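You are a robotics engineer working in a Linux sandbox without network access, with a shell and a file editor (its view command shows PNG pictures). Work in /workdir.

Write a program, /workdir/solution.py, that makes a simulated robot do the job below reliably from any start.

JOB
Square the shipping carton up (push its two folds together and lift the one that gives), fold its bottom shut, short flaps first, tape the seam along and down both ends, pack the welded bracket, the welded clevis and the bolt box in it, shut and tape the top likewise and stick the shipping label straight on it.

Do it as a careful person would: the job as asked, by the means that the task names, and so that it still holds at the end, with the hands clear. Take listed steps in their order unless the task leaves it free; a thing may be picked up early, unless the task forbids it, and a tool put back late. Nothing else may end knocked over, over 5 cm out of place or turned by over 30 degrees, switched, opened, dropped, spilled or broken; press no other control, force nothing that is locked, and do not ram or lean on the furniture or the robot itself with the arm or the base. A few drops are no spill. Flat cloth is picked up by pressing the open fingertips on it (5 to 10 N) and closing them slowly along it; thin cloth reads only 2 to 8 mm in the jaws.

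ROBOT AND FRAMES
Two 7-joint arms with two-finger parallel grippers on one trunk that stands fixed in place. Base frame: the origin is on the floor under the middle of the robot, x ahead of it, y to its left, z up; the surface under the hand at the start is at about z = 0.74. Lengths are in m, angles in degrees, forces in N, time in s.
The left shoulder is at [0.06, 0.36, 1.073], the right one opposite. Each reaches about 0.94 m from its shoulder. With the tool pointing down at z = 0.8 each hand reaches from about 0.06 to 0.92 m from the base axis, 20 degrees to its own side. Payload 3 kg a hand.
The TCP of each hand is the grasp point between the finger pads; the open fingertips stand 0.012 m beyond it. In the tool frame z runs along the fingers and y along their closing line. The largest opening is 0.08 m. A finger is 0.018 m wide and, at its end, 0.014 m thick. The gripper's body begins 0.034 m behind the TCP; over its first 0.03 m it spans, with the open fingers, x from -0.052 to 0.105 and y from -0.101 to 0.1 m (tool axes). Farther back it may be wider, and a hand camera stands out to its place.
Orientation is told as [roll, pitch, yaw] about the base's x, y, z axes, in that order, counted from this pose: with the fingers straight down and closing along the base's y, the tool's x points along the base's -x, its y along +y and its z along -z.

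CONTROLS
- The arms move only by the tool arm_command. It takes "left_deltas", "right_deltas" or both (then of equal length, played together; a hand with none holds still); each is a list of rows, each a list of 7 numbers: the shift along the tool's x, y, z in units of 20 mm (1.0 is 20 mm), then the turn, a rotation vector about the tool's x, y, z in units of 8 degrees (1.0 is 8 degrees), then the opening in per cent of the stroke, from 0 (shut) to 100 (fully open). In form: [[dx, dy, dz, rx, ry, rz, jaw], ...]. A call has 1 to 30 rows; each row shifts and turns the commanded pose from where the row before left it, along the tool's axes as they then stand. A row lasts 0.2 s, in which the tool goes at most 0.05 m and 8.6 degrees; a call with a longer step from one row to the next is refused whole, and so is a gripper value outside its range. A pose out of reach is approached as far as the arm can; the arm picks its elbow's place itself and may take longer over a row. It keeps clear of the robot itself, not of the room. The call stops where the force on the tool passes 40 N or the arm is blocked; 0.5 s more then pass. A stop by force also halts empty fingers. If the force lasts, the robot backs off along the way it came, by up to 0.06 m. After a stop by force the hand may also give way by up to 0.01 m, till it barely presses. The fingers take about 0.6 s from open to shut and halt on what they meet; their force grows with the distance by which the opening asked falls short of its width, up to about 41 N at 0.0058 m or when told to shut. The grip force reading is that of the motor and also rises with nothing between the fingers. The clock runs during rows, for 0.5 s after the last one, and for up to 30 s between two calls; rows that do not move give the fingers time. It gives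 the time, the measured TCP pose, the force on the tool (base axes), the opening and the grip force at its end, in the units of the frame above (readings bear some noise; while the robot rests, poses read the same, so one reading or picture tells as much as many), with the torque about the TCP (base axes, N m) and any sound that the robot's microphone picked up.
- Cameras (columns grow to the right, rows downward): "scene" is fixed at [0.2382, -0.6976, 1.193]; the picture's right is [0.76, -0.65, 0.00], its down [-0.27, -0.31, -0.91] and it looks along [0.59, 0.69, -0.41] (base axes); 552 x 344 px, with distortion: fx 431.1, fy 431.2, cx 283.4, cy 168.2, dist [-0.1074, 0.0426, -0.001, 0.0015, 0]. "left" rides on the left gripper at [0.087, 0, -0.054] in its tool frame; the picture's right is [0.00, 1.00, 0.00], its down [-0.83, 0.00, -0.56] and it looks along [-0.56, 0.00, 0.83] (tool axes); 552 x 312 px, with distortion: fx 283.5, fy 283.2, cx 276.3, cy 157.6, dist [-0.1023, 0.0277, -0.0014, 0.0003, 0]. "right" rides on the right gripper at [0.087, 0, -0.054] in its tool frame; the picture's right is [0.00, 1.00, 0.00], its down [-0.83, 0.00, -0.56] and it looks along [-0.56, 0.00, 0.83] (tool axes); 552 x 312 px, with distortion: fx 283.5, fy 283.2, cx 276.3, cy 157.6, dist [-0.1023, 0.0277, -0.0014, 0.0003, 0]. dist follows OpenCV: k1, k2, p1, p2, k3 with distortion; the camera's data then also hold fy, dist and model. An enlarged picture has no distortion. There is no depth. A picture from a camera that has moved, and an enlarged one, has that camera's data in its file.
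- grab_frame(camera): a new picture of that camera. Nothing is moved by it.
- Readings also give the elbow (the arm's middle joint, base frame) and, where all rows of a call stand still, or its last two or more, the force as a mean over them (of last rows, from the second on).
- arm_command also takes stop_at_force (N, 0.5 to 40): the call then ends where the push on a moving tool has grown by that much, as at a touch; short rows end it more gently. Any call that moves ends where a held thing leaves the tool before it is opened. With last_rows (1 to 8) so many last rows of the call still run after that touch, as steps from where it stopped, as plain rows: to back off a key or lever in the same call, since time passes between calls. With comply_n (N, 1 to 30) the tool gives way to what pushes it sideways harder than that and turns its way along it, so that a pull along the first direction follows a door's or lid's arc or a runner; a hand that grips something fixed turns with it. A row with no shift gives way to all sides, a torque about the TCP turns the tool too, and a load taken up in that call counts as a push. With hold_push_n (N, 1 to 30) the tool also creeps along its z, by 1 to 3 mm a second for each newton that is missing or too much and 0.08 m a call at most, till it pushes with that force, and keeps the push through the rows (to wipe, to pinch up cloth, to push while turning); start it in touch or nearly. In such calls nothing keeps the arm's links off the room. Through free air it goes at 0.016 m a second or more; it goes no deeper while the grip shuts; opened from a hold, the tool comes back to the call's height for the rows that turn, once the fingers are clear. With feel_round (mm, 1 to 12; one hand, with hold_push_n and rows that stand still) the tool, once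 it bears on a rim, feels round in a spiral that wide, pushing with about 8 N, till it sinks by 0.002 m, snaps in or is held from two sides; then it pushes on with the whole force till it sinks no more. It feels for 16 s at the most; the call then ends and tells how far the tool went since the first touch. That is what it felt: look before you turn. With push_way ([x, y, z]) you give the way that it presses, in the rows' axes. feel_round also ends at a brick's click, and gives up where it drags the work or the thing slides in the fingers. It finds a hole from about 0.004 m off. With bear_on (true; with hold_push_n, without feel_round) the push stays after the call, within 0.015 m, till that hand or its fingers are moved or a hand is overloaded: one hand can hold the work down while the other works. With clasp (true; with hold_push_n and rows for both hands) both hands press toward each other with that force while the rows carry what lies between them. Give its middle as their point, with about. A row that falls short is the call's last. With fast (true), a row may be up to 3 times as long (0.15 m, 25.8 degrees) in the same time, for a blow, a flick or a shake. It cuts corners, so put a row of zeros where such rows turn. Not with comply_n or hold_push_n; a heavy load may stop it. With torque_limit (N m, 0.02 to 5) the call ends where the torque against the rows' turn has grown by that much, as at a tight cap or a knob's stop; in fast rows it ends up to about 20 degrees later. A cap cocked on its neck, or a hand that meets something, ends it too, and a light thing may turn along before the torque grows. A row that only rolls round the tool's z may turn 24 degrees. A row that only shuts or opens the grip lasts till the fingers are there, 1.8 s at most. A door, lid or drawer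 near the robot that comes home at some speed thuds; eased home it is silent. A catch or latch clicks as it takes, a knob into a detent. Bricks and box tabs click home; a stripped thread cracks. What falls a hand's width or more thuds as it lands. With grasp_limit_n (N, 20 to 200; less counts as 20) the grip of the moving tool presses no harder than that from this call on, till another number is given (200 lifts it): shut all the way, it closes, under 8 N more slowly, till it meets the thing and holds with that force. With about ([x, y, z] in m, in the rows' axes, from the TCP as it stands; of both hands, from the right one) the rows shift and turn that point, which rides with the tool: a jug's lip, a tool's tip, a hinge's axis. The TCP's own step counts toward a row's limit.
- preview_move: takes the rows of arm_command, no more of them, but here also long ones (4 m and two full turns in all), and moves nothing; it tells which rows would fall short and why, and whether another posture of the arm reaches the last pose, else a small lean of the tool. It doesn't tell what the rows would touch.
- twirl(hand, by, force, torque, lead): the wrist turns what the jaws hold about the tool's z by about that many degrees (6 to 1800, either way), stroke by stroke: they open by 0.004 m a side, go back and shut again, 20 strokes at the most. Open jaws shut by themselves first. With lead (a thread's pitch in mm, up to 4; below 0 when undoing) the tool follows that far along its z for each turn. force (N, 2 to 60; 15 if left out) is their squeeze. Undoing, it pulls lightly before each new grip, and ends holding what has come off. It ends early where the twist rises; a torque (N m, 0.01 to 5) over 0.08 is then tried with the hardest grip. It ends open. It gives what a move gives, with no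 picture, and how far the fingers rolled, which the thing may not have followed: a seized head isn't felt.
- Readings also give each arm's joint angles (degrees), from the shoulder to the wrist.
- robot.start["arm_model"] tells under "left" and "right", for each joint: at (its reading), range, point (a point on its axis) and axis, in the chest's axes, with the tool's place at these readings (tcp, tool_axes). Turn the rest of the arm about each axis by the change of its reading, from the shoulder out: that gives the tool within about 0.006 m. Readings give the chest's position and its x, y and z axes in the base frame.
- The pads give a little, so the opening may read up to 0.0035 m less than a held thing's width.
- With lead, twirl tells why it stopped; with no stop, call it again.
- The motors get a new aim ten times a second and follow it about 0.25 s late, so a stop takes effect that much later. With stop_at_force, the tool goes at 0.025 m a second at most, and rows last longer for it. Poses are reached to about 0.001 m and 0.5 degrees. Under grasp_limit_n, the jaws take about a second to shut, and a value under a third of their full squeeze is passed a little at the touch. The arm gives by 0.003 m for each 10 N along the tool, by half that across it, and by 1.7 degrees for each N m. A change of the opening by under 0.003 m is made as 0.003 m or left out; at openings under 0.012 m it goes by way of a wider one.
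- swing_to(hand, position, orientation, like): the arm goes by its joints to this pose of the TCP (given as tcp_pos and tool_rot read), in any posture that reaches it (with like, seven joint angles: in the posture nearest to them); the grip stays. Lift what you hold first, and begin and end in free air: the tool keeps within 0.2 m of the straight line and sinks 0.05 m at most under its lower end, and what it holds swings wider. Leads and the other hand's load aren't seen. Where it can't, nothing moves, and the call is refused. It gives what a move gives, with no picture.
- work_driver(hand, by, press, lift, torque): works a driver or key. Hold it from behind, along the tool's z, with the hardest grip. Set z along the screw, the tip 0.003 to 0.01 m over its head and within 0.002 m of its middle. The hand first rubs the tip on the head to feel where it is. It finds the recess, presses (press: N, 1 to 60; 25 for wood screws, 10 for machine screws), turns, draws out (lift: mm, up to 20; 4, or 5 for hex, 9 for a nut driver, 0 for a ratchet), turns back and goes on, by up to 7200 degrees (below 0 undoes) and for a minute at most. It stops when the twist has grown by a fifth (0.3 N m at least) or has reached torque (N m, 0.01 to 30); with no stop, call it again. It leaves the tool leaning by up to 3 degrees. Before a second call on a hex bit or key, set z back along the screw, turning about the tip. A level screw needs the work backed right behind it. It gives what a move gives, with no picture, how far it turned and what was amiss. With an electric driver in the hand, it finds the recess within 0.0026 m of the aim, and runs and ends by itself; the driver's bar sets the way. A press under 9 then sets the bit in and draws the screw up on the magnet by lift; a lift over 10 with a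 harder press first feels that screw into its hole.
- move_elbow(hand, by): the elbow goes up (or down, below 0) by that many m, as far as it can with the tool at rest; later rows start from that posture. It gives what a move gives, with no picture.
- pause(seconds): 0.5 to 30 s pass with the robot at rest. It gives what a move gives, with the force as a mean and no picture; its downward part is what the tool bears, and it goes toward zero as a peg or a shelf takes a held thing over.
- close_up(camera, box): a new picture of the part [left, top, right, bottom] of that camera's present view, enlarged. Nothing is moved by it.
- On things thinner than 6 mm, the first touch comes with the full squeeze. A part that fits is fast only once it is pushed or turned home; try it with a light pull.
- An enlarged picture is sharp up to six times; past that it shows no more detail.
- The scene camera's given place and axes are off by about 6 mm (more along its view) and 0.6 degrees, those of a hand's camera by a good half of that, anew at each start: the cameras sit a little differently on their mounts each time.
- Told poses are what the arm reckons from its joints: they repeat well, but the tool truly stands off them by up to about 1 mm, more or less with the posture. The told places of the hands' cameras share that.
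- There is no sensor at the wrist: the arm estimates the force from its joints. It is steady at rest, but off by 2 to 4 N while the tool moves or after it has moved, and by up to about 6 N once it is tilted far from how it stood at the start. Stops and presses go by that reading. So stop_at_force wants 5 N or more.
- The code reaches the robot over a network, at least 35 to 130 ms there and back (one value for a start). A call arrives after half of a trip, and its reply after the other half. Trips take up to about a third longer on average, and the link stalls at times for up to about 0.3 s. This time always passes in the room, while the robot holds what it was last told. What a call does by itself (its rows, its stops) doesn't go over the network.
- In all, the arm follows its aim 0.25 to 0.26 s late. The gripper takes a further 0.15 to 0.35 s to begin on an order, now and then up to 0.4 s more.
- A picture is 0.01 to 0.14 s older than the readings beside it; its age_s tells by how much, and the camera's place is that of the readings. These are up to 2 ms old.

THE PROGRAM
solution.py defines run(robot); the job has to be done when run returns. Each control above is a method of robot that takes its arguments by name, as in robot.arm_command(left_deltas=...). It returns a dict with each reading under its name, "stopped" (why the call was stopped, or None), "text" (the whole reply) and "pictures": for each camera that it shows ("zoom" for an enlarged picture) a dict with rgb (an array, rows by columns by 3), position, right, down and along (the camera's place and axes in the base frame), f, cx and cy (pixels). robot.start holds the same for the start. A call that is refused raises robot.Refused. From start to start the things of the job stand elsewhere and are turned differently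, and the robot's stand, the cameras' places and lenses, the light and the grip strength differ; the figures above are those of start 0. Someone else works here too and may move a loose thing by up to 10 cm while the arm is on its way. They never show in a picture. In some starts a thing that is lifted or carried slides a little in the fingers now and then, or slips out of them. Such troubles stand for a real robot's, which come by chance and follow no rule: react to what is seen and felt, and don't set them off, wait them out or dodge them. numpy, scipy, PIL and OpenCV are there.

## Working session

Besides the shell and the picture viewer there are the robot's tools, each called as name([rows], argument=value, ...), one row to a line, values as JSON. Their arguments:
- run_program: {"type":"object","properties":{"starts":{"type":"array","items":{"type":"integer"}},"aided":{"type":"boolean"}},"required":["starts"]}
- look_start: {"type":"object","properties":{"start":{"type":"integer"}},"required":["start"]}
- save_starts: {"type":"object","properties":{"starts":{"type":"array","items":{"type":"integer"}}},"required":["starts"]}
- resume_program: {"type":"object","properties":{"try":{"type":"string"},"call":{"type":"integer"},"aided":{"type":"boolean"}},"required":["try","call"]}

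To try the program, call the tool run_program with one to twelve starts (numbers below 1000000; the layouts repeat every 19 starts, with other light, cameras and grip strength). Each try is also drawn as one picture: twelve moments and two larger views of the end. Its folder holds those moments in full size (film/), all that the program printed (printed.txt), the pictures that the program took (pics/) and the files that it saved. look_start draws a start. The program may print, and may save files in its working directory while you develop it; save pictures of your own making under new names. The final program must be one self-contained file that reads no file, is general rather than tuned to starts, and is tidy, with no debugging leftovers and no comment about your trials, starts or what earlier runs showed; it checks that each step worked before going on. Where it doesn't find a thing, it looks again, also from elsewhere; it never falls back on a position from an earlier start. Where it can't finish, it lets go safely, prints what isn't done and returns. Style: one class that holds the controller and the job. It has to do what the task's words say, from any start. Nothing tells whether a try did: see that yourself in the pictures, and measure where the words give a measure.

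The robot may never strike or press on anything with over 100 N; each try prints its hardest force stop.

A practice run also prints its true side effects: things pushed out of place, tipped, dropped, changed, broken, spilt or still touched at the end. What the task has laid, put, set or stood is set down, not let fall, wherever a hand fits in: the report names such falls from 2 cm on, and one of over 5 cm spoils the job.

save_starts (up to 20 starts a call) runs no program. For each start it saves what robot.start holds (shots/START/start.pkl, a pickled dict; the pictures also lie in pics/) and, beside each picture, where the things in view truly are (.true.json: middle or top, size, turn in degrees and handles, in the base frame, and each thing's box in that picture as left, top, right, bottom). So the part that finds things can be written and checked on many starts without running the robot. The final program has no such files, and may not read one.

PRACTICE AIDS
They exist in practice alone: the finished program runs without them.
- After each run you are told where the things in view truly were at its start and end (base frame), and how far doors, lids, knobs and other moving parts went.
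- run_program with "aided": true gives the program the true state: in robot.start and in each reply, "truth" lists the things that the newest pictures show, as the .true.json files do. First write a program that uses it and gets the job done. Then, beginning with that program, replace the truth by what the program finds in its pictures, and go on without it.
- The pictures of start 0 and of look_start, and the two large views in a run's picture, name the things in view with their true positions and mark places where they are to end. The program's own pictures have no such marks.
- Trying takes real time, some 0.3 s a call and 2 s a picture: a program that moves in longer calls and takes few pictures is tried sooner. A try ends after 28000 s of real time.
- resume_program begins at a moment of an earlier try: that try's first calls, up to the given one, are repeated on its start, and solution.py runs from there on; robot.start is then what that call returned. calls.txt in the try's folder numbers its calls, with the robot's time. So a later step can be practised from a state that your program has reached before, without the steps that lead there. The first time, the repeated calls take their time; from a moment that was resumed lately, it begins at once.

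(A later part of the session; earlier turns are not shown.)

```bash
cd /workdir; sed -n '/DROP/,$p' runs/117_start316/log.txt | cut -c1-220 | tail -60; echo ------; sed -n '/DROP/,$p' runs/117_start312/log.txt | cut -c1-220 | tail -40
```

```text
#256 495 tape_once/take_gun R 756,-629,800 F1,-1,-2 w21.8g30 q-10,51,-14,88,40,31,-59
#257 501 tape_once/draw_tape R 818,-290,1058 F-1,-2,2 w21.8g31 q-6,45,-4,69,74,86,61
#258 502 tape_once/draw_tape R 811,-290,1058 F-0,-1,2 w21.8g30 q-6,43,-4,72,74,86,60
#259 505 draw_tape/tape_end R 813,-290,1061 F0,-0,4 w21.8g30 q-7,43,-4,71,74,86,60 !! heard: rip
#260 509 draw_tape/tape_end R 813,-290,1079 F-1,-1,2 w21.8g30 q-7,42,-4,70,74,86,62 !! heard: rip
#261 513 draw_tape/tape_end R 812,-290,1100 F-0,-0,2 w21.8g30 q-6,41,-6,70,74,88,64 !! heard: rip
#262 516 tape_once/draw_tape R 783,-287,1124 F1,-1,3 w21.8g30 q-5,34,-6,78,74,87,63
#263 517 tape_once/draw_tape R 784,-287,1118 F1,-1,3 w21.8g30 q-5,34,-6,79,74,87,62
#264 520 tape_once/draw_tape R 679,-278,1118 F1,-1,5 w21.8g30 q-5,15,-6,107,73,84,54 !! heard: snap, rip
#265 521 tape_once/draw_tape L 598,-260,956 F1,1,-2 w36.0 q54,46,-6,76,-1,34,13 !! heard: snap, rip
#266 524 tape_once/draw_tape L 667,-226,964 F1,0,-0 w79.9 q15,59,40,66,9,39,-70
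#267 525 tape_once/draw_tape L 667,-226,934 F0,0,3 w79.9 q16,62,40,66,9,38,-72
#268 526 draw_tape/press L 667,-226,934 F-1,1,10 w79.9 q15,62,40,66,9,38,-72
#269 527 draw_tape/press L 667,-226,934 F-2,2,14 w79.9 q15,62,40,66,9,37,-72
#270 528 draw_tape/press L 667,-226,934 F-3,2,16 w79.9 q15,62,40,66,9,37,-72
#271 531 tape_once/draw_tape R 557,-268,1119 F0,-2,5 w21.8g30 q-5,-6,-6,132,73,80,44 !! heard: rip, rip
#272 538 tape_once/draw_tape R 394,-254,1043 F0,-2,4 w21.8g30 q-4,-31,-9,171,86,73,-15
#273 541 draw_tape/tape_end R 388,-255,1027 F3,-1,3 w22.1g30 q-4,-29,-10,172,88,73,-24 !! heard: snap, rip
#274 544 draw_tape/tape_end R 389,-254,1005 F1,-1,4 w22.1g30 q-4,-24,-11,172,89,74,-29 !! heard: rip
#275 547 draw_tape/tape_end R 389,-255,990 F1,-1,3 w22.1g30 q-3,-20,-11,171,90,75,-32 !! heard: rip
#276 550 draw_tape/cut_tape R 434,-258,1033 F-1,-2,3 w22.1g30 q-3,-21,-9,162,84,73,-2
#277 552 draw_tape/cut_tape R 447,-259,1036 F-5,0,5 w22.1g30 q-3,-19,-9,160,84,72,-1 !! heard: snap
#278 554 tape_once/draw_tape R 470,-261,1129 F-1,-2,3 w21.8g30 q-4,-25,-7,150,75,76,30
#279 560 tape_once/return_gun R 758,-629,820 F1,-0,-2 w21.8g30 q-1,52,-25,87,50,36,-64
#280 561 return_gun/set_down R 758,-629,782 F-0,-0,-2 w21.8g30 q-3,56,-22,85,52,34,-66
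#281 562 return_gun/set_down R 758,-629,770 F0,-2,-0 w21.8g30 q-4,57,-22,84,52,33,-66 !! stopped in row 1 (right hand): the force on the tool changed by as much as was asked; the commanded pose now lies on the row's line
#282 564 set_down/grip R 758,-629,771 F0,-2,2 w48.0 q-4,57,-22,84,52,33,-66
#283 565 return_gun/set_down R 757,-629,869 F1,-1,3 w48.0 q-1,46,-26,89,46,39,-61
#284 566 repeat/tape_once L 669,-226,1012 F1,1,-1 w79.9 q15,56,40,64,9,43,-67
#285 570 look/travel L 629,-94,1132 F0,-0,0 w79.9 q18,29,26,74,-6,71,-39 R 694,-463,1134 F-0,-0,4 w48.0 q6,19,-22,85,17,82,-118
#286 pic53 left
#287 pic54 right
  >> find_standing ((90, 90), (90, 35)) [ 0.6662 -0.2776 -4.8508 87.1224] [85.1673 83.6968 86.6641 85.3814] match 0.88
     truth [0.656, -0.354, 0.866] -5.0 90 {'back bottom': 90.2, 'front bottom': 90.0, 'left bottom': 89.9, 'right bottom': 89.9, 'back wall': 92.6, 'left wall': 87.4, 'right wall': 87.4, 'back top': 0.5, 'front top': 1.5
#288 572 look/travel L 634,-94,1133 F1,-1,1 w79.9 q18,30,26,72,-6,71,-39 R 698,-463,1132 F-1,-0,4 w48.0 q5,20,-22,84,17,83,-118
#289 pic55 left
#290 pic56 right
#291 576 rest/travel L 499,499,1069 F1,2,1 w79.9 q-16,-15,-2,135,-0,60,-18
#292 579 look/travel R 758,-286,1005 F-0,-1,3 w48.0 q13,31,-8,85,5,64,-172
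#293 pic57 right
#294 585 look/travel R 572,-271,1004 F-0,0,2 w48.0 q30,-0,-20,130,0,50,15
#295 pic58 right
  >> taped () False
Traceback (most recent call last):
  File "solution.py", line 1630, in run
    try: exp(job, px, cfg)
         ~~~^^^^^^^^^^^^^^
  File "solution.py", line 1687, in exp
    steps[i][1]()
    ~~~~~~~~~~~^^
  File "solution.py", line 1381, in tape
    self.repeat(self.tape_once, self.taped, 6)
    ~~~~~~~~~~~^^^^^^^^^^^^^^^^^^^^^^^^^^^^^^^
  File "solution.py", line 1678, in <lambda>
    j.repeat = lambda a, d, tries=4: rep(a, d, 3 if tries == 6 else tries)
                                     ~~~^^^^^^^^^^^^^^^^^^^^^^^^^^^^^^^^^^
  File "solution.py", line 384, in repeat
    raise RuntimeError(reason)
RuntimeError: a pose is out of reach

------
#235 449 let_go/grip L 625,120,1086 F0,-0,0 w80.0 q6,19,18,90,-1,83,25
#236 450 let_go/grip R 626,-399,1087 F-2,-2,-1 w80.0 q33,13,-40,101,7,82,-9
#237 451 let_go/let_go L 630,120,1104 F1,0,-0 w80.0 q6,20,18,86,-2,86,25
#238 452 let_go/let_go L 630,120,1106 F0,0,0 w80.0 q6,20,18,86,-2,86,25
#239 453 let_go/let_go R 630,-399,1106 F-1,-2,-1 w80.0 q35,14,-43,98,8,84,-9
#240 454 let_go/let_go R 630,-399,1106 F-1,-2,-1 w80.0 q35,14,-43,98,8,84,-9
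#241 457 rest/travel L 500,501,1069 F0,-0,1 w80.0 q-14,-14,-3,135,-1,60,-18
#242 459 rest/travel R 500,-499,1069 F-1,-2,-0 w80.0 q29,-20,-44,134,-16,62,-5
#243 460 let_go/rest R 500,-499,1070 F-1,-1,1 w80.0 q7,-16,-23,135,-7,60,-12
#244 464 look/travel L 626,-4,1134 F-0,-0,-0 w80.0 q14,17,19,90,3,67,-49 R 691,-373,1132 F-1,-2,-1 w80.0 q13,16,-21,90,16,80,-111
#245 pic56 left
#246 pic57 right
  >> find_standing ((90, 90), (90, 35)) [  0.6586  -0.1886 -11.1196  87.8274] [90.7966 53.8053 90.0579 53.2744] match 0.86
     truth [0.641, -0.264, 0.866] -11.0 90 {'front bottom': 52.9, 'back bottom': 52.9, 'right bottom': 88.7, 'left bottom': 88.7, 'back wall': 92.3, 'right wall': 87.7, 'left wall': 87.7, 'front top': 0.5, 'back top': 1.
#247 466 look/travel L 626,-5,1134 F-1,-0,0 w80.0 q14,17,19,90,3,66,-49 R 690,-373,1133 F-2,-2,-2 w80.0 q13,16,-21,90,16,80,-110
#248 pic58 left
#249 pic59 right
#250 470 rest/travel L 501,501,1069 F0,0,1 w80.0 q-13,-14,-5,135,-1,59,-17
#251 473 look/travel R 749,-207,1005 F-1,-2,0 w80.0 q19,32,-9,84,5,65,-159
#252 pic60 right
#253 479 look/travel R 566,-171,1005 F-0,-1,0 w80.0 q41,3,-21,125,2,52,30
#254 pic61 right
  >> taped () False
Traceback (most recent call last):
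  File "solution.py", line 1630, in run
    try: exp(job, px, cfg)
         ~~~^^^^^^^^^^^^^^
  File "solution.py", line 1687, in exp
    steps[i][1]()
    ~~~~~~~~~~~^^
  File "solution.py", line 1381, in tape
    self.repeat(self.tape_once, self.taped, 6)
    ~~~~~~~~~~~^^^^^^^^^^^^^^^^^^^^^^^^^^^^^^^
  File "solution.py", line 1678, in <lambda>
    j.repeat = lambda a, d, tries=4: rep(a, d, 3 if tries == 6 else tries)
                                     ~~~^^^^^^^^^^^^^^^^^^^^^^^^^^^^^^^^^^
  File "solution.py", line 384, in repeat
    raise RuntimeError(reason)
RuntimeError: the gun can't be made out
```

```bash
cd /workdir; wc -l src/*; cat dev/build.sh; cat dev/cfg.sh; cat out/cfg.json; cat src/f_job*
```

```text
  202 src/a_geometry.py
  201 src/b_motion.py
  247 src/c_vision.py
  105 src/d_find.py
  131 src/e_parts.py
  704 src/f_job.py
 1590 total
#!/bin/bash
# build.sh [final] ; dev builds read the experiment (def exp) from dev/exp.py
cd /workdir; cat src/[a-z]_*.py > solution.py
[ "$1" = final ] || cat dev/hook.py dev/exp.py >> solution.py
python3 -m py_compile solution.py
#!/bin/bash
# cfg.sh first last [rundir] : writes cfg, builds, prints the call to resume from
cd /workdir
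if [ -n "$3" ]; then d=$(ls -d runs/$3* | head -1); echo "{\"first\":$1,\"last\":$2,\"state\":\"/workdir/$d/state$1.pkl\"}" > out/cfg.json; python3 -c "import pickle;print('$d call',pickle.load(open('$d/state$1.pkl','rb'))['n'])"; else echo "{\"first\":$1,\"last\":$2}" > out/cfg.json; fi
dev/build.sh
{"first":0,"last":3,"drop":2,"range":[1.5,8.0]}
    # ------------------------------------------------------------------ squaring the carton up

    def work_spot(self):
        """Where the upright carton is worked on: in reach of both hands, and midway between the feeder and the gun."""
        return np.array([max(0.67, self.front_edge + 0.09), np.clip(self.midway, -0.27, -0.18), -8.0])

    def flat_spot(self):
        return np.array([self.front_edge + 0.075, max(self.midway - 0.005, -0.32), -90.0])

    def lay_out(self):
        """Draws the flat carton straight before the robot, where both hands reach its folds."""
        goal = self.flat_spot()
        self.clear_parts(goal[1] + 0.41)
        for _ in range(6):
            place = self.find_lying()
            miss = goal - place[:3]
            if np.all(np.abs(miss) < [0.009, 0.015, 7]):
                return
            # The card only turns with the fingertips while it slides, so a short way is given a bow.
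            bow = np.array([0.0, np.clip(abs(miss[2]) * 0.003 - np.hypot(*miss[:2]) / 2, 0.0, 0.05)])
            poses = [(np.array([*(place[:2] + miss[:2] * 1.07 * share + bow * sin(180 * share)), TABLE + 0.018]),
                      hand(place[2] + miss[2] * 1.15 * share + 270)) for share in np.linspace(0, 1, 12)]
            self.rest("left")
            self.jaw["right"] = 100
            self.travel({"right": raised(poses[0], 0.02)}, 0.9)
            self.go("right", poses[0], step=0.004)
            self.go("right", *poses[1:], step=0.01)
            self.shift("right", UP * 0.05, step=0.02)
        raise RuntimeError("the flat carton can't be drawn into reach")

    def open_tube(self):
        """Pushes the folds together, lifts the right one and takes it over the top, well past square."""
        x, y, heading, shear = self.places["carton"]
        along, shear = way(heading), max(shear, 2.0)
        fold = np.array([x, y, TABLE + 0.014]) - along * (LENGTH + WIDTH * cos(shear)) / 2 - way(heading + 90) * 0.008

        def poses(angle, squeeze):
            away = max(0.0, 0.041 - 0.058 * cos(angle) / sin(angle)) - squeeze * max(0.0, cos(angle))
            left = fold - along * (0.008 + away) if anchored else fold - along * 0.075 + UP * 0.18
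            right = fold + along * (LENGTH + 0.0105) + (WIDTH - squeeze) * (along * cos(angle) + UP * sin(angle))
            return (left, hand(heading + 180, 6)), (right, hand(heading, 6))

        anchored = True
        self.jaw = dict.fromkeys(SIGN, 55)
        self.travel({side: raised(pose, 0.05) for side, pose in zip(SIGN, poses(shear, -0.007))}, 0.98)
        if self.go_both(poses(shear, -0.007), stop_at_force=12):
            raise RuntimeError("a finger came down on the carton")
        self.go_both(poses(shear, 0.0), step=0.002)
        angle, squeeze = shear, 0.0
        schedule = [(2, 12), (2.5, 22), (5, 24), (10, 24), (15, 22), (20, 20), (27, 16), (34, 14),
                    *[(goal, 13) for goal in range(41, 98, 7)],
                    (103, 12), (111, 10), (120, 8), (130, 6), (137, 5), (110, 5), (95, 4)]
        for goal, force in schedule:
            if goal < shear:
                continue
            push = self.force("right") @ (along * cos(angle) + UP * sin(angle))
            harder = np.clip((force - push) / 2200, -0.006, 0.008)
            self.go_both(*[poses(angle + (goal - angle) * t, squeeze + harder * t) for t in (0.25, 0.5, 0.75, 1)])
            angle, squeeze = goal, squeeze + harder
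            if angle == 34 and np.linalg.norm(self.pose("right")[0] - self.pose("left")[0]) > 0.377:
                self.go_both(*[poses(back, squeeze) for back in np.linspace(34, 2, 12)], poses(2, -0.007), step=0.01)
                raise RuntimeError("the fold doesn't give")
            if angle == 97:
                anchored = False
                self.go("left", shifted(self.aim["left"], -along * 0.006), poses(angle, squeeze)[0], step=0.03)
        self.shift("right", along * 0.005 + UP * 0.03, step=0.005)

    def stand_up(self):
        """Clasps the lying tube by its ends and stands it on its top flaps; the hands stay clear of the feeder."""
        def hold(centre, gap, roll, azimuth=90):
            return clasp(centre, azimuth, gap, roll, 48)

        x, y, heading, _ = self.places["carton"]
        start = np.array([x, y, TABLE + 0.085]) - way(heading + 90) * 0.018
        ahead = self.front_edge + 0.105
        end = np.array([ahead, max(self.work_spot()[1], 0.26 - np.sqrt(0.765 ** 2 - (ahead - 0.08) ** 2)),
                        ON_FLAPS + 0.0175])
        high = [1, 1, 0] * end + UP * 0.925
        self.jaw = dict.fromkeys(SIGN, 55)
        self.travel(dict(zip(SIGN, hold(start + UP * 0.06, 0.144, -33, heading + 180))), 0.98)
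        self.go_both(hold(start, 0.129, -33, heading + 180))
        self.go_both(hold(start, 0.108, -33, heading + 180), step=0.003)
        self.go_both(hold(start + UP * 0.09, 0.108, -33, heading + 180), hold(high, 0.108, -33), step=0.02)
        self.go_both(*[hold(high, 0.108, roll) for roll in range(-27, 58, 6)])
        self.go_both(hold(end, 0.108, 57), step=0.01)
        self.level, self.places["carton"] = ON_FLAPS, np.array([ahead - 0.007, end[1], -90.0, 90.0])
        self.go_both(hold(end, 0.128, 57), step=0.005)
        self.go_both(hold(end + UP * 0.05, 0.134, 45), hold(end + UP * 0.14, 0.154, 0))

    def stands(self):
        """Whether the tube has come to stand; else notes where it lies."""
        if self.level:
            with suppress(RuntimeError):
                self.find_standing((0, 0))
                return True
        self.level = None
        self.find_lying()
        return False

    def square_up(self):
        self.lay_out()
        self.repeat(self.open_tube, lambda: self.find_lying()[3] > 70)
        self.repeat(self.stand_up, self.stands, 3)

    # ------------------------------------------------------------------ folding the flaps

    def on_short(self, sign, angle, gap, radius=0.052, y=0.0):
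        return on_flap(self.at(sign * (LENGTH + BOARD) / 2, y, SHORT_HINGE - LONG_HINGE),
                       sign * way(self.heading), angle, radius, gap)

    def on_long(self, sign, angle, gap, radius, x=0.0):
        return on_flap(self.at(x, sign * (WIDTH + BOARD) / 2), sign * way(self.heading + 90), angle, radius, gap)

    def push_long(self, sign, angle, gap=0.0):
        """The pose that pushes the left (+1) or right (-1) long flap to this angle."""
        rotation = hand(self.heading + 90 * sign, np.interp(angle, (-30, 0), (35, 52)))
        return touch(rotation, *self.on_long(sign, angle, gap, np.interp(angle, (0, 55), (0.069, 0.047))))

    def crease_both_shorts(self):
        """Folds both short flaps of the crosswise tube well over at once, so that they stay leaning in."""
        def poses(angle, gap=0.0):
            rotations = {sign: hand(self.heading + 22 - 90 * sign) for sign in (-1, 1)}
            return [touch(rotation, *self.on_short(sign, angle, gap),
                          -np.sign(sign * rotation[:, 1] @ way(self.heading)))
                    for sign, rotation in rotations.items()]

        self.jaw = dict.fromkeys(SIGN, 100)
        self.travel(dict(zip(SIGN, poses(0, 0.013))), 1.07)
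        self.go_both(poses(0), step=0.01)
        self.go_both(*[poses(angle) for angle in range(5, 121, 5)])
        self.go_both(*[poses(angle, 0.003) for angle in range(111, 54, -8)])
        self.go_both([raised(pose, 0.08) for pose in poses(55, 0.003)])

    def turn_carton(self):
        """Pinches the near long flap and slides the tube round to the work spot, its seam pointing away."""
        start, goal = self.places["carton"][:3], self.work_spot()
        arm = -way(start[2] + 90) * (WIDTH + BOARD) / 2
        steps = [start, (start[0], goal[1], start[2]),
                 *np.linspace((start[0], goal[1], start[2]), (start[0], *goal[1:]), 17), goal]
        poses = [(np.array([x, y, 0.972]) + turn(UP, heading - start[2]) @ arm, hand(heading))
                 for x, y, heading in steps]
        self.rest("left")
        self.jaw["right"] = 40
        self.travel({"right": raised(poses[0], 0.05)})
        self.go("right", poses[0], step=0.02)
        self.grip("right", 0)
        self.go("right", *poses[1:], step=0.01)
        self.places["carton"] = np.array([*goal, 90.0])
        self.grip("right", 60)
        self.shift("right", UP * 0.07)

    def tuck_longs(self, start):
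        """Holds the short flaps down till the left long flap is over them, and then brings the right one over."""
        between = self.at(0, -0.046, -0.008), hand(self.heading - 90)
        self.jaw = dict.fromkeys(SIGN, 100)
        self.travel({"left": raised(self.push_long(1, start, 0.03), 0.1), "right": raised(between, 0.14)})
        self.go_both((self.push_long(1, start, 0.01), raised(between, 0.07)), step=0.02)
        self.go("right", between, step=0.008)
        self.go("left", *[self.push_long(1, angle) for angle in np.arange(start, 65, 4)])
        self.go_both(*[(self.push_long(1, 64 + 4 * k), raised(between, 0.033 * k)) for k in (1, 2, 3, 4)])
        self.go("right", raised(self.push_long(-1, start, 0.03), 0.1), self.push_long(-1, start, 0.02),
                step=0.025, jaw=60)
        self.go("right", *[self.push_long(-1, angle) for angle in np.arange(start, 81, 4)], step=0.008)

    def catch_longs(self):
        """Brings both long flaps most of the way down again from where they have sprung back to."""
        self.jaw = {"left": 100, "right": 60}
        self.travel({side: self.push_long(sign, 12, 0.012) for side, sign in SIGN.items()})
        self.go_both(*[(self.push_long(1, angle), self.push_long(-1, angle)) for angle in range(12, 81, 4)])

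    def hold_longs(self):
        """Presses the long flaps home and leaves the left hand holding both, at the near end of the seam."""
        self.go_both(*[(self.push_long(1, angle), self.push_long(-1, angle)) for angle in (85, 89, 93)])
        self.press("right", self.push_long(-1, 93), 9)
        self.go("left", *[self.push_long(1, angle, 0.003) for angle in (80, 65, 50, 35, 18)])
        self.go("left", raised(self.push_long(1, 18, 0.01), 0.02), jaw=0)
        slanted = hand(self.heading + 150, 25)
        finger = np.sign(slanted[:, 1] @ way(self.heading + 90))
        self.go("left", *[touch(slanted, *self.on_long(1, angle, gap, 0.056, -0.07), finger, 0)
                          for angle, gap in [(18, 0.012), *((angle, 0) for angle in range(18, 89, 5))]])
        across = self.at(-0.075, 0, 0.002) - slanted @ [0.009, 0, 0.012], slanted
        self.go("left", raised(across, 0.001), jaw=45, step=0.005)
        self.press("left", across, 12)
        self.shift("right", [0, -0.02, 0.1], step=0.02)

    def in_place(self, *stands, sides=SIGN):
        """Whether the upright carton is found at the work spot."""
        self.find_standing(*stands, sides=sides)
        return np.all(np.abs(self.work_spot() - self.places["carton"][:3]) < [0.014, 0.03, 6])

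    def fold_bottom(self):
        self.repeat(self.crease_both_shorts, lambda: self.find_standing((58, 0), (0, 0))[::2].min() > 40)
        self.repeat(self.turn_carton, lambda: self.in_place((58, 0)))
        self.tuck_longs(0)
        self.hold_longs()

    def crease_each_short(self):
        """Folds the short flaps of the packed carton well over in turn, while the left hand holds its rim."""
        def pose(sign, angle, gap=0.0):
            return touch(hand(self.heading + 180),
                         *self.on_short(sign, angle, gap, np.interp(angle, (0, 50), (0.066, 0.052)), -0.025))

        rim = touch(hand(self.heading + 90, 45), self.at(0, 0.074, 0.002), UP)
        self.rest("left", "right")
        self.jaw = {"left": 5, "right": 60}
        self.travel({"left": raised(rim, 0.01)})
        self.go("left", raised(rim, -0.009), step=0.004)
        for sign in (-1, 1):
            self.travel({"right": pose(sign, 0, 0.012)}, 0.96)
            self.go("right", *[pose(sign, angle) for angle in range(0, 121, 5)])
            self.go("right", *[pose(sign, angle, 0.004) for angle in range(107, 54, -13)])
        self.go_both([raised(self.aim[side], 0.1) for side in SIGN])

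    def raise_longs(self):
        """Brings the spread long flaps upright, from where they spring back only a little."""
        def poses(outward, gap=0.0):
            if outward < 35:
                return [touch(hand(self.heading + 90 * sign, 35), *self.on_long(sign, -outward, gap, 0.066))
                        for sign in (1, -1)]
            rotations = {sign: hand(self.heading + 90 * sign, 35) for sign in (1, -1)}
            return [(self.on_long(sign, -outward, -BOARD / 2, FLAP)[0] + sign * way(self.heading + 90) * (gap - 0.001)
                     - rotation @ [-0.009, 0, 0.003], rotation) for sign, rotation in rotations.items()]

        self.jaw = dict.fromkeys(SIGN, 80)
        self.travel(dict(zip(SIGN, poses(78, 0.013))), 0.97, step=0.03)
        self.go_both(*[poses(outward) for outward in np.linspace(78, 0, 20)])
        self.go_both(*[poses(outward, outward / 4400) for outward in np.linspace(6, 35, 6)])
        self.go_both([raised(pose, 0.08) for pose in poses(35, 0.008)])

    def fold_top(self):
        self.repeat(self.crease_each_short, lambda: self.find_standing((60, -75), (0, -75))[::2].min() > 40)
        self.repeat(self.raise_longs, lambda: self.find_standing((60, -27), (60, -75))[1::2].min() > -42)
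        self.tuck_longs(-32)
        self.hold_longs()

    # ------------------------------------------------------------------ taping

    def gun_pose(self, x, h, pitch, normal=90, force=0.0, point=ROLLER, y=0.0):
        """The pose that puts a point of the gun at (x, h) over the seam and presses with force against the normal."""
        outward = np.array([cos(normal), sin(normal)])
        frame = np.array([[-sin(pitch), cos(pitch)], [cos(pitch), sin(pitch)]])
        lever = frame @ (point - [self.gun_slide, 0])
        across = np.array([-lever[1], lever[0]])
        give = force * (0.00042 * outward + 0.022 * across * (across @ outward))
        x, h = np.array([x, h]) - give - lever
        rotation = axes(UP * cos(pitch) - way(self.heading) * sin(pitch), way(self.heading + 90))
< truncated lines 265-426 >
...ose(0, 4, 6), pose(0.002, -2, 0),
                step=0.006)
        self.gun_slide = 0.006

    def cut_tape(self):
        """Tips the gun till its blade bites, so high that the roller stays on the tape just laid."""
        for pitch, force in ((41, 8), (41, 12), (38, 10), (44, 14)):
            h = self.gun_sag() - 0.022
            self.go("right", self.gun_pose(-0.121, h, pitch, point=BLADE), step=0.006)
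            self.go("right", self.gun_pose(-LENGTH / 2 - BOARD, h, pitch, 180, force, BLADE), step=0.003)
            if self.heard("snap"):
                return

    def draw_tape(self):
        """Rolls the tape up the far end, along the seam and down the near end, and cuts it there."""
        gun = self.gun_pose
        self.go("right", *self.gun_route(), gun(0.14, -0.046, 5))
        self.go("right", gun(0.133, -0.046, 5), step=0.01)
        if self.state["right_gripper_force"] > 23.5:
            self.tape_end(1, 5)
        else:
            self.tape_far_end_twisting()
        self.go("right", gun(0.129, -0.002, 5), gun(0.129, 0.012, 5), gun(0.122, 0.021, 5), gun(0.106, 0.021, 5),
                step=0.006)
        self.go("right", gun(0.106, 0.014, 5), step=0.003)
        expected = self.aim["right"][0][2]
        depth = self.press("right", self.aim["right"], 5)
        slid = max(self.pose("right")[0][2] - expected, -self.gun_slide)
        self.gun_slide, top = self.gun_slide + slid, 0.014 - depth - slid
        self.go("right", gun(0, top, 5), step=0.008)
        hold = touch(hand(self.heading + 90, 45), *self.on_long(1, 90, 0, 0.027))
        self.shift("left", UP * 0.03, step=0.01)
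        self.go("left", shifted(self.aim["left"], way(self.heading + 90) * 0.06), raised(hold, 0.03), jaw=100)
        self.go("left", raised(hold, -0.001), step=0.01)
        self.press("left", hold, 18)
        self.go("right", gun(-0.106, top, 10), step=0.008)
        self.go("right", gun(-0.108, 0.02, 14), gun(-0.122, 0.022, 25), gun(-0.136, 0.014, 35), gun(-0.139, -0.002, 48),
                gun(-0.136, -0.008, 55), step=0.008)
        self.tape_end(-1, 60)
        self.cut_tape()
        self.go("right", gun(-0.14, -0.05, 42), gun(-0.145, 0.03, 25), step=0.015)

    def return_gun(self):
        home = shifted(self.carried[2], -way(self.gun_home[2]) * self.gun_slide)
        self.go("right", self.gun_pose(-0.03, 0.06, 15, y=-0.03), self.gun_pose(0.05, 0.05, 20, y=-0.17),
                self.beside_carton(), raised(home, 0.05))
        self.set_down(home)
        self.gun_home = None

    def taped(self):
        """Whether tape shows all along the seam and down both ends."""
        self.find_standing((90, 90), (90, 35))
        views = self.view_standing(0, SIGN)
        self.rest("left")
        for sign in (1, -1):
            views += self.look(right=(self.at(sign * 0.085, 0), self.heading + 90 - 90 * sign, CAMERA_TILT, 0.17))
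        track = [(x, BOARD, UP) for x in np.linspace(-0.095, 0.095, 14)]
        track += [(sign * (LENGTH / 2 + BOARD), h, sign * way(self.heading))
                  for sign in (1, -1) for h in (-0.016, -0.03, -0.044)]
        for x, h, outward in track:
            points = np.array([self.at(x, y, h) for y in (-0.04, -0.012, 0.012, 0.04)])
            sheen = 0.3 * (h < 0)  # Tape is redder than card; on the ends, which few views show, its glare counts too.
            across = [self.sample(view, view["tint"][..., 0] + sheen * np.log(view["light"]), points)
                      for view in views if (view["origin"] - points[0]) @ outward > 0.02]
            if not any(values @ [-1, 1, 1, -1] > 0.11 for values in across):
                return False
        return True

    def holds_flaps(self):
        return np.linalg.norm(self.aim["left"][0] - self.at(-0.075, 0)) < 0.05

    def tape_once(self):
        if not (self.holds_flaps() and self.in_place((90, 90), sides=["right"])):
            self.restore_gun()
            self.centre_carton()
            self.catch_longs()
            self.hold_longs()
            self.find_standing((90, 90), sides=["right"])
        self.gun_home = self.find("gun", "right")
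        if not self.holds_flaps() or self.flaps.min() < 72:
            raise RuntimeError("the flaps have sprung up")
        self.take_gun()
        self.draw_tape()
        self.return_gun()
        self.shift("left", UP * 0.08)

    def tape(self):
        self.repeat(self.tape_once, self.taped, 6)
        if self.gun_home is not None:
            with suppress(RuntimeError):
                self.restore_gun()
            self.centre_carton()

    # ------------------------------------------------------------------ packing

    def astride(self):
        return [(self.at(0, 0.22 * sign, 0.12), hand(180 + 55 * sign)) for sign in SIGN.values()]

    def clasp_walls(self, centre):
        """Comes down on both sides of the upright carton and clasps its long walls."""
        def hold(height, gap):
            return clasp(centre + UP * height, self.heading + 90, gap, 0, -60)

        self.rest("left", "right")
        self.jaw = dict.fromkeys(SIGN, 60)
        self.travel(dict(zip(SIGN, self.astride())))
        self.go_both(hold(0.15, 0.14), hold(0, 0.095))
        self.go_both(hold(0, 0.072), step=0.003)

    def unclasp(self, place, level):
        """Lets go of the carton at that place."""
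        self.level, self.places["carton"] = level, np.array([*place, 90.0])
        for aside, up, step in ((0.028, 0, 0.005), (0.03, 0.15, 0.045)):
            self.go_both([shifted(self.aim[side], way(self.heading + 90) * aside * sign + UP * up)
                          for side, sign in SIGN.items()], step=step)

    def slide_carton(self, goal):
        """Clasps the upright carton and slides it to (x, y, heading), by the way that keeps nearer the robot."""
        near, far = sorted((self.places["carton"][:2], goal[:2]), key=lambda place: place[0])
        self.clasp_walls(self.at(0, 0, -0.02))
        self.go_both(*[clasp(np.array([x, y, self.at(0, 0, -0.018)[2]]), goal[2] + 90, 0.072, 0, -60)
                       for x, y in ((near[0], far[1]), goal[:2])], step=0.008)
        self.unclasp(goal, self.level)
        self.go_both(self.astride())
        self.rest("left")

    def centre_carton(self):
        def centred():
            return self.in_place((87, 35), (90, 90))

        if not centred():
            self.repeat(lambda: self.slide_carton(self.work_spot()), centred, 3)

    def flip(self):
        """Clasps the carton by its long walls and turns it end over end onto its taped bottom."""
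        goal = self.work_spot()
        start = self.at(0.02, 0) * [1, 1, 0] + UP * 0.845
        high, end = (np.array([*goal[:2], height]) - way(goal[2]) * 0.02 for height in (0.945, 0.827))

        def hold(centre, roll, heading=goal[2]):
            return clasp(centre, heading + 90, 0.072, -roll, np.interp(roll, (0, 90, 120, 180), (-60, -80, -90, -135)))

        self.clasp_walls(start)
        self.go_both(hold(start + UP * 0.05, 0, self.heading), hold(high, 0), step=0.02)
        self.go_both(*[hold(high, roll) for roll in range(5, 181, 5)])
        self.go_both(hold(end + UP * 0.02, 180), step=0.015)
        self.go_both(hold(end - UP * 0.004, 180), step=0.003, stop_at_force=6)
        self.unclasp(goal, ON_BOTTOM)

    def spread(self):
        """Bends both long flaps far out, so that a hand can come down on the rim."""
        def poses(outward, gap=0.0):
            contacts = {sign: self.on_long(sign, -outward, -BOARD - gap, 0.058, -0.022) for sign in (1, -1)}
            return [touch(hand(self.heading + 90 * sign, 22), point, -normal)
                    for sign, (point, normal) in contacts.items()]

        self.jaw = dict.fromkeys(SIGN, 80)
        self.travel(dict(zip(SIGN, poses(0, 0.012))), 0.98, step=0.03)
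        self.go_both(*[poses(outward) for outward in range(0, 146, 5)])
        self.go_both(*[poses(outward) for outward in range(138, 84, -7)])
        self.go_both([raised(pose, 0.08) for pose in poses(89)])

    def put_in(self, name):
        """Brings a part into the right hand's reach, takes it and lowers it into its corner of the carton."""
        for _ in range(4):
            self.find(name, "left" if self.places[name][1] > 0.15 else "right")
            if self.best_grasp("right", name, self.places[name], True) is None:
                self.relay(name, self.places["carton"][1] + 0.28)
                continue
            self.rest("left")
            if self.pick("right", name, True) is not None:
                break
        else:
            raise RuntimeError(f"the {name} can't be brought into reach")
        x, y, azimuth, hang = CORNERS[name]
        width = self.state["right_width"]
        pose = self.at(x, np.sign(y) * min(abs(y), 0.047 - width / 2), -0.036), hand(self.heading + azimuth)
        beside, over = self.at(x / 2, 0.19, hang + 0.042), self.at(x, 0.04, hang + 0.02)
        self.travel({"right": (beside, pose[1])}, beside[2], step=0.035)
        self.go("right", (over, pose[1]), *[raised(pose, height) for height in (0.04, 0.02, 0.013, 0.008, 0.004, 0)])
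        self.carried = None
        self.grip("right", min(100, (width + 0.01) / 0.0008))
        self.shift("right", UP * 0.17, step=0.03)

    def packed(self, name):
        """Whether the part shows on the carton's floor."""
        self.find_standing((0, -75))
        self.rest("left")
        view, = self.look(right=(self.at(0, 0, -0.08), self.heading + 180, 8, 0.32))
        inside = self.paint(view, placed([block((-0.1, 0.1), (-0.06, 0.06), (0, 0.04))], self.places["carton"]))
        return bool(self.blobs(self.colour(view, name) * inside))

    def turn_over(self):
        self.flip()
        self.find_standing((0, 0))
        self.repeat(self.spread, lambda: self.find_standing((0, -75), (0, 0))[1::2].max() < -60, 3)

    def pack(self):
        for name in PARTS:
            self.repeat(lambda: self.put_in(name), lambda: self.packed(name), 7)
            del self.places[name]

    # ------------------------------------------------------------------ labelling

    def take_label(self):
        """Pinches the label's free end and peels it off the feeder."""
        x, y, heading = self.find("feeder", "left")
        grasp = pinch(np.array([x, y, TABLE + LABEL_HEIGHT + 0.003]) - way(heading) * PANEL / 2, heading, 36, 0.022)
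        self.jaw["left"] = 90
        self.travel({"left": shifted(grasp, -way(heading) * 0.07 + UP * 0.06)})
        self.go("left", shifted(grasp, -way(heading) * 0.05), step=0.02)
        if self.go("left", grasp, stop_at_force=9):
            raise RuntimeError("a finger met the feeder")
        self.grip("left", 0)
        self.go("left", *[shifted(grasp, -way(heading) * back + UP * up)
                          for back, up in ((0.005, 0.02), (0.015, 0.05), (0.03, 0.12))],
                step=0.01)

    def has_label(self):
        """Whether the label is felt between the fingers or, since it is so thin, is at least gone from the feeder."""
        if self.state["left_width"] > 0.00015:
            return self.state["left_width"] < 0.002
        x, y, heading = self.places["feeder"]
        view, = self.look(left=((x, y, TABLE + 0.07), 180 + heading, 35, 0.25))
        patches, = placed([block((0.0, 0.02, 0.04), (-0.03, -0.02, 0.02, 0.03), [LABEL_HEIGHT])], self.places["feeder"])
        return np.nanmean(self.sample(view, self.colour(view, "label"), patches)) < 0.25

    def lay_label(self):
        """Lays the label along the seam, far end first; the right hand pins that end while the left one lets go."""
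        def pose(slope):
            hinge = self.at(1.5 * PANEL, 0, 0.002) + 2 * PANEL * (UP * sin(slope) - way(self.heading) * cos(slope))
            return pinch(hinge, self.heading, np.interp(slope, (0, 50), (55, 33)), 0.024)

        pin = touch(hand(self.heading - 75, 45), self.at(0.036, -0.02, 0.002), UP)
        beside = shifted(pin, UP * 0.04 - way(self.heading + 90) * 0.1)
        self.jaw = dict.fromkeys(SIGN, 0)
        self.travel({"right": beside}, 0.98)
        self.go("left", raised(pose(50), 0.06))
        self.go("left", raised(pose(50), 0.01), step=0.02)
        self.go("left", *[pose(slope) for slope in range(50, -1, -5)], step=0.005)
        self.go("right", raised(pin, 0.012), step=0.02)
        idle = self.force("right")[2]
        self.go("right", raised(pin, -0.002), step=0.004)
        self.press("right", self.aim["right"], idle + 10)
        self.grip("left", 12)
        self.shift("left", -0.036 * self.aim["left"][1][:, 2], step=0.004)
        self.shift("left", [-0.03, 0, 0.06])
        self.go("right", raised(pin, 0.02), beside, step=0.02)
        self.rest("left")

    def rub_label(self):
        self.jaw["right"] = 50
        for panel in (1, 0, -1):
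            middle = np.array([*self.places["label"][:2], self.at(0, 0, 0.002)[2]]) + way(self.heading) * panel * PANEL
            pad = touch(hand(self.heading + 180), middle, UP)
            self.travel({"right": raised(pad, 0.006)}, 0.88, step=0.02)
            self.go("right", raised(pad, -0.005), step=0.002)
        self.shift("right", UP * 0.05, step=0.02)

    def labelled(self):
        """Whether the label shows on the carton's top; notes its place."""
        views = self.look(right=(self.at(0, 0), self.heading + 180, 10, 0.24))
        guesses = [(*self.at(x, y)[:2], self.heading + turned)
                   for x in (0, -0.03, 0.03) for y in (0, -0.02, 0.02) for turned in (0, -20, 20)]
        top = self.at(0, 0, 0.002)[2]
        self.places["label"], match = self.search(views, "label", lambda place: placed(SHAPES["label"], place, top),
                                                  guesses, (0.03, 0.03, 10))
        return match > 0.6

    def label(self):
        self.rest("right")
        self.repeat(self.take_label, self.has_label)
        self.repeat(self.lay_label, self.labelled, 3)
        self.rub_label()
        if not self.labelled() or abs(self.places["label"][2] - self.heading) > 5:
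            raise RuntimeError("the label doesn't sit straight")

    def steps(self):
        return [("look round", self.survey), ("square the carton up", self.square_up),
                ("fold the bottom shut", self.fold_bottom), ("tape the bottom", self.tape),
                ("turn the carton over", self.turn_over), ("pack the parts", self.pack),
                ("fold the top shut", self.fold_top), ("tape the top", self.tape), ("stick the label on", self.label)]

    def work(self):
        steps = self.steps()
        for index, (_, step) in enumerate(steps):
            try:
                step()
            except Exception as trouble:
                print(f"Stopped, since {trouble}. Not done: " + ", ".join(name for name, _ in steps[index:]))
                self.let_go()
                return
        self.rest("left", "right")


def run(robot):
    Packer(robot).work()
```

```bash
cd /workdir; sed -n 262,430p src/f_job.py
```

```text
        self.grip_handle(grasp)
        self.carried, self.gun_slide = ("right", "gun", grasp), 0.0
        self.shift("right", UP * 0.03, step=0.015)

    def carry_gun_home(self):
        home = self.gun_grasp(self.gun_home)
        self.take_gun()
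        self.travel({"right": raised(home, 0.03)}, 0.0, step=0.03)
        self.set_down(home)
        self.places["gun"] = self.gun_home

    def draw_gun(self, path, jaw, azimuth, spin=0.0):
        """Presses the fingertips on the gun's roll and draws it along the path as far as some stance reaches."""
        def stroke(azimuth, lean):
            poses = [touch(hand(azimuth + spin * share * (lean == 0), lean), point, UP)
                     for point, share in zip(path, np.linspace(-0.5, 0.5, len(path)))]
            return list(takewhile(lambda pose: self.room("right", pose, "gun") > -0.005, poses))

        stances = (azimuth, 0), (270, 0), (200, 25), (240, 25), (270, 25), (375, -55), (350, -55)
        poses = max((stroke(*stance) for stance in stances), key=len)
        if len(poses) < 2:
            raise RuntimeError("the tape gun lies out of reach")
        self.jaw["right"] = jaw
        self.travel({"right": raised(poses[0], 0.07)}, 0.97)
        self.go("right", raised(poses[0], -0.012), stop_at_force=6)
        top = self.aim["right"][0][2] - poses[0][0][2]
        top -= self.press("right", self.aim["right"], 9)
        self.go("right", *[raised(pose, top) for pose in poses], step=0.012)
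        self.shift("right", UP * 0.06)
        self.places["gun"] = self.places["gun"] + (poses[-1][0] - poses[0][0]) * [1, 1, 0]

    def tip_gun(self):
        """Topples a gun that stands on edge toward its place, by drawing at the leading edge of its roll's top."""
        rim, heading = placed([GUN_ROLL], self.places["gun"], TABLE + 0.072)[0], self.places["gun"][2]
        aside = way(heading + 90) * np.sign(way(heading + 90)[:2] @ (self.gun_home[:2] - [0.1, 0.05] - rim[:2]))
        self.draw_gun([rim + aside * length for length in np.linspace(0.02, 0.1, 5)], 0, heading + 180)

    def make_way(self, point):
        """Slides the carton to the left if the right forearm would meet it in reaching for a point behind it."""
        x, y, heading = self.places["carton"][:3]
        shoulder = SHOULDER["right"]
        aside = shoulder[1] + (point[1] - shoulder[1]) * (x + 0.11 - shoulder[0]) / (point[0] - shoulder[0]) + 0.17
        if point[0] < x + 0.11 or aside < y + 0.02:
            return
        outline = block(np.linspace(-0.116, 0.116, 9), np.linspace(-0.08, 0.08, 7), [0.02])
        for ahead in np.arange(x, self.front_edge + 0.05, -0.01):
            swept = np.vstack([placed([outline], (ahead, left, heading))[0] for left in np.linspace(y, aside, 8)[2:]])
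            if self.clearance(swept, "carton", "gun") > 0.01:
                self.slide_carton((ahead, aside, heading))
                return
        raise RuntimeError("the tape gun lies behind the carton, out of reach")

    def drag_gun(self):
        """Slides the lying gun toward its place; once it is close, it is turned too, which takes a bow in the way."""
        start, goal = (placed([GUN_ROLL], place, TABLE + 0.029)[0] for place in (self.places["gun"], self.gun_home))
        outward = (goal - SHOULDER["right"]) * [1, 1, 0]
        goal = goal - outward * max(0.0, 1 - 0.76 / np.linalg.norm(outward))
        close = np.linalg.norm(goal - start) < 0.12
        spin = np.clip(wrap(self.gun_home[2] - self.places["gun"][2]), -100, 100) if close else 0.0
        bow = way(180) * abs(spin) * 0.001
        self.draw_gun([start + (goal - start) * [t ** 2, t, 0] + bow * sin(180 * t) for t in np.linspace(0, 1, 9)],
                      50, 200, spin)

    def turn_gun_over(self):
        """Lifts the upturned gun by its tail, so that it hangs, gives it a half turn and lays it down again."""
        tail, heading = placed([np.array([-0.138, 0.036, 0.029])], self.places["gun"])[0], self.places["gun"][2]
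        head = np.minimum(tail + way(heading) * 0.288, [0.84, 1, 1])
        arc = [(head + 0.288 * (UP * sin(slope) - way(heading) * cos(slope)), hand(heading + 180, 35))
               for slope in range(70, -1, -5)]
        self.grip_handle((tail, hand(heading + 360, -30)))
        self.go("right", (arc[2][0], hand(heading + 360, -30)), step=0.03)
        self.travel({"right": raised(arc[0], 0.02)}, 1.07)
        self.go("right", *arc, step=0.015)
        self.grip("right", 60)
        self.shift("right", UP * 0.1)

    def restore_gun(self):
        """Brings a gun that has slipped back to where it was taken from, hub up."""
        def near(distance, angle):
            miss = self.gun_home - self.places["gun"]
            return np.hypot(*miss[:2]) < distance and abs(wrap(miss[2])) < angle

        def mend():
            lie = self.tipped.get("gun")
            self.make_way(placed([GUN_ROLL], self.places["gun"])[0])
            if lie is None and self.room("right", self.gun_grasp(self.places["gun"]), "gun") > 0.003:
                self.carry_gun_home()
            elif lie == "upturned" and near(0.08, 25):
                self.turn_gun_over()
            elif lie == "on edge":
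                self.tip_gun()
            else:
                self.drag_gun()

        def restored():
            self.find("gun", "right")
            return near(0.025, 12) and "gun" not in self.tipped

        if self.gun_home is not None and not restored():
            self.repeat(mend, restored, 12)
        self.gun_home = None

    def gun_route(self):
        """Poses that stand the gun up beside the carton and take it round to the far end, with its head low."""
        start, facing = self.carried[2]
        corners = [self.gun_pose(x, 0, 5, y=y) for x, y in ((0.06, -0.17), (0.145, -0.13), (0.145, 0))]
        bulk = np.vstack(placed(BOUNDS["gun"], self.places["gun"])) - start
        spin = Rotation.from_matrix(corners[0][1] @ facing.T).as_rotvec()
        route = []
        for share in np.linspace(0.125, 1, 8):
            rotation = Rotation.from_rotvec(spin * share).as_matrix()
            height = TABLE + 0.025 - (bulk @ rotation[2]).min()
            route.append((np.array([*(start + (corners[0][0] - start) * share)[:2], height]), rotation @ facing))
        return route + [raised(corner, height - corner[0][2]) for corner in corners[1:]]

    def beside_carton(self):
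        """The pose through which the gun passes between lying flat and standing over the seam."""
        return self.at(0.03, -0.26) * [1, 1, 0] + UP * 0.98, self.gun_pose(0, 0, 45)[1]

    def gun_sag(self):
        """How far the gun's head has sunk by prying the jaws open."""
        return 5 * np.clip(self.state["right_width"] - HANDLE, 0, 0.0015)

    def tape_end(self, sign, pitch):
        """Rolls the tape onto the far (+1) or near (-1) end in short strokes, each till the tape is heard to run."""
        # Going down, the roller would catch on the wall's upper edge, so there it only dabs.
        strokes = {1: [(-0.047, -0.042), (-0.033, -0.024), (-0.014, -0.003)],
                   -1: [(-0.009, -0.009), (-0.02, -0.031), (-0.037, -0.046)]}
        deeper = 0.0
        for begin, end in strokes[sign]:
            for more in (0.0, 0.0025, 0.0025):
                deeper = min(deeper + more, 0.006)
                x = sign * (LENGTH / 2 + BOARD + ROLLER_RADIUS - deeper)
                self.go("right", *[self.gun_pose(x, h + self.gun_sag(), pitch, 90 - 90 * sign, force)
                                   for h, force in ((begin, -8), (begin, 6), (end, 10), (end, -8))], step=0.004)
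                if self.heard("rip"):
                    break

    def tape_far_end_twisting(self):
        """One stroke while the wrist twists on: a weak grip bears more while it is pried. The gun slides a little."""
        def pose(h, force, twist):
            position, rotation = self.gun_pose(LENGTH / 2 + BOARD + ROLLER_RADIUS, h, 8, 0, force)
            return position, rotation @ turn(UP, twist)

        rolling = [pose(h, 10, np.interp(h, (-0.044, -0.038, 0.0), (2, 6, 13)))
                   for h in (-0.044, -0.041, *np.linspace(-0.038, 0, 8))]
        self.go("right", pose(-0.046, -2, 0), pose(-0.046, 6, 0), *rolling, pose(0, 4, 6), pose(0.002, -2, 0),
                step=0.006)
        self.gun_slide = 0.006

    def cut_tape(self):
        """Tips the gun till its blade bites, so high that the roller stays on the tape just laid."""
        for pitch, force in ((41, 8), (41, 12), (38, 10), (44, 14)):
            h = self.gun_sag() - 0.022
            self.go("right", self.gun_pose(-0.121, h, pitch, point=BLADE), step=0.006)
            self.go("right", self.gun_pose(-LENGTH / 2 - BOARD, h, pitch, 180, force, BLADE), step=0.003)
            if self.heard("snap"):
                return

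    def draw_tape(self):
        """Rolls the tape up the far end, along the seam and down the near end, and cuts it there."""
        gun = self.gun_pose
        self.go("right", *self.gun_route(), gun(0.14, -0.046, 5))
        self.go("right", gun(0.133, -0.046, 5), step=0.01)
        if self.state["right_gripper_force"] > 23.5:
            self.tape_end(1, 5)
        else:
            self.tape_far_end_twisting()
        self.go("right", gun(0.129, -0.002, 5), gun(0.129, 0.012, 5), gun(0.122, 0.021, 5), gun(0.106, 0.021, 5),
```

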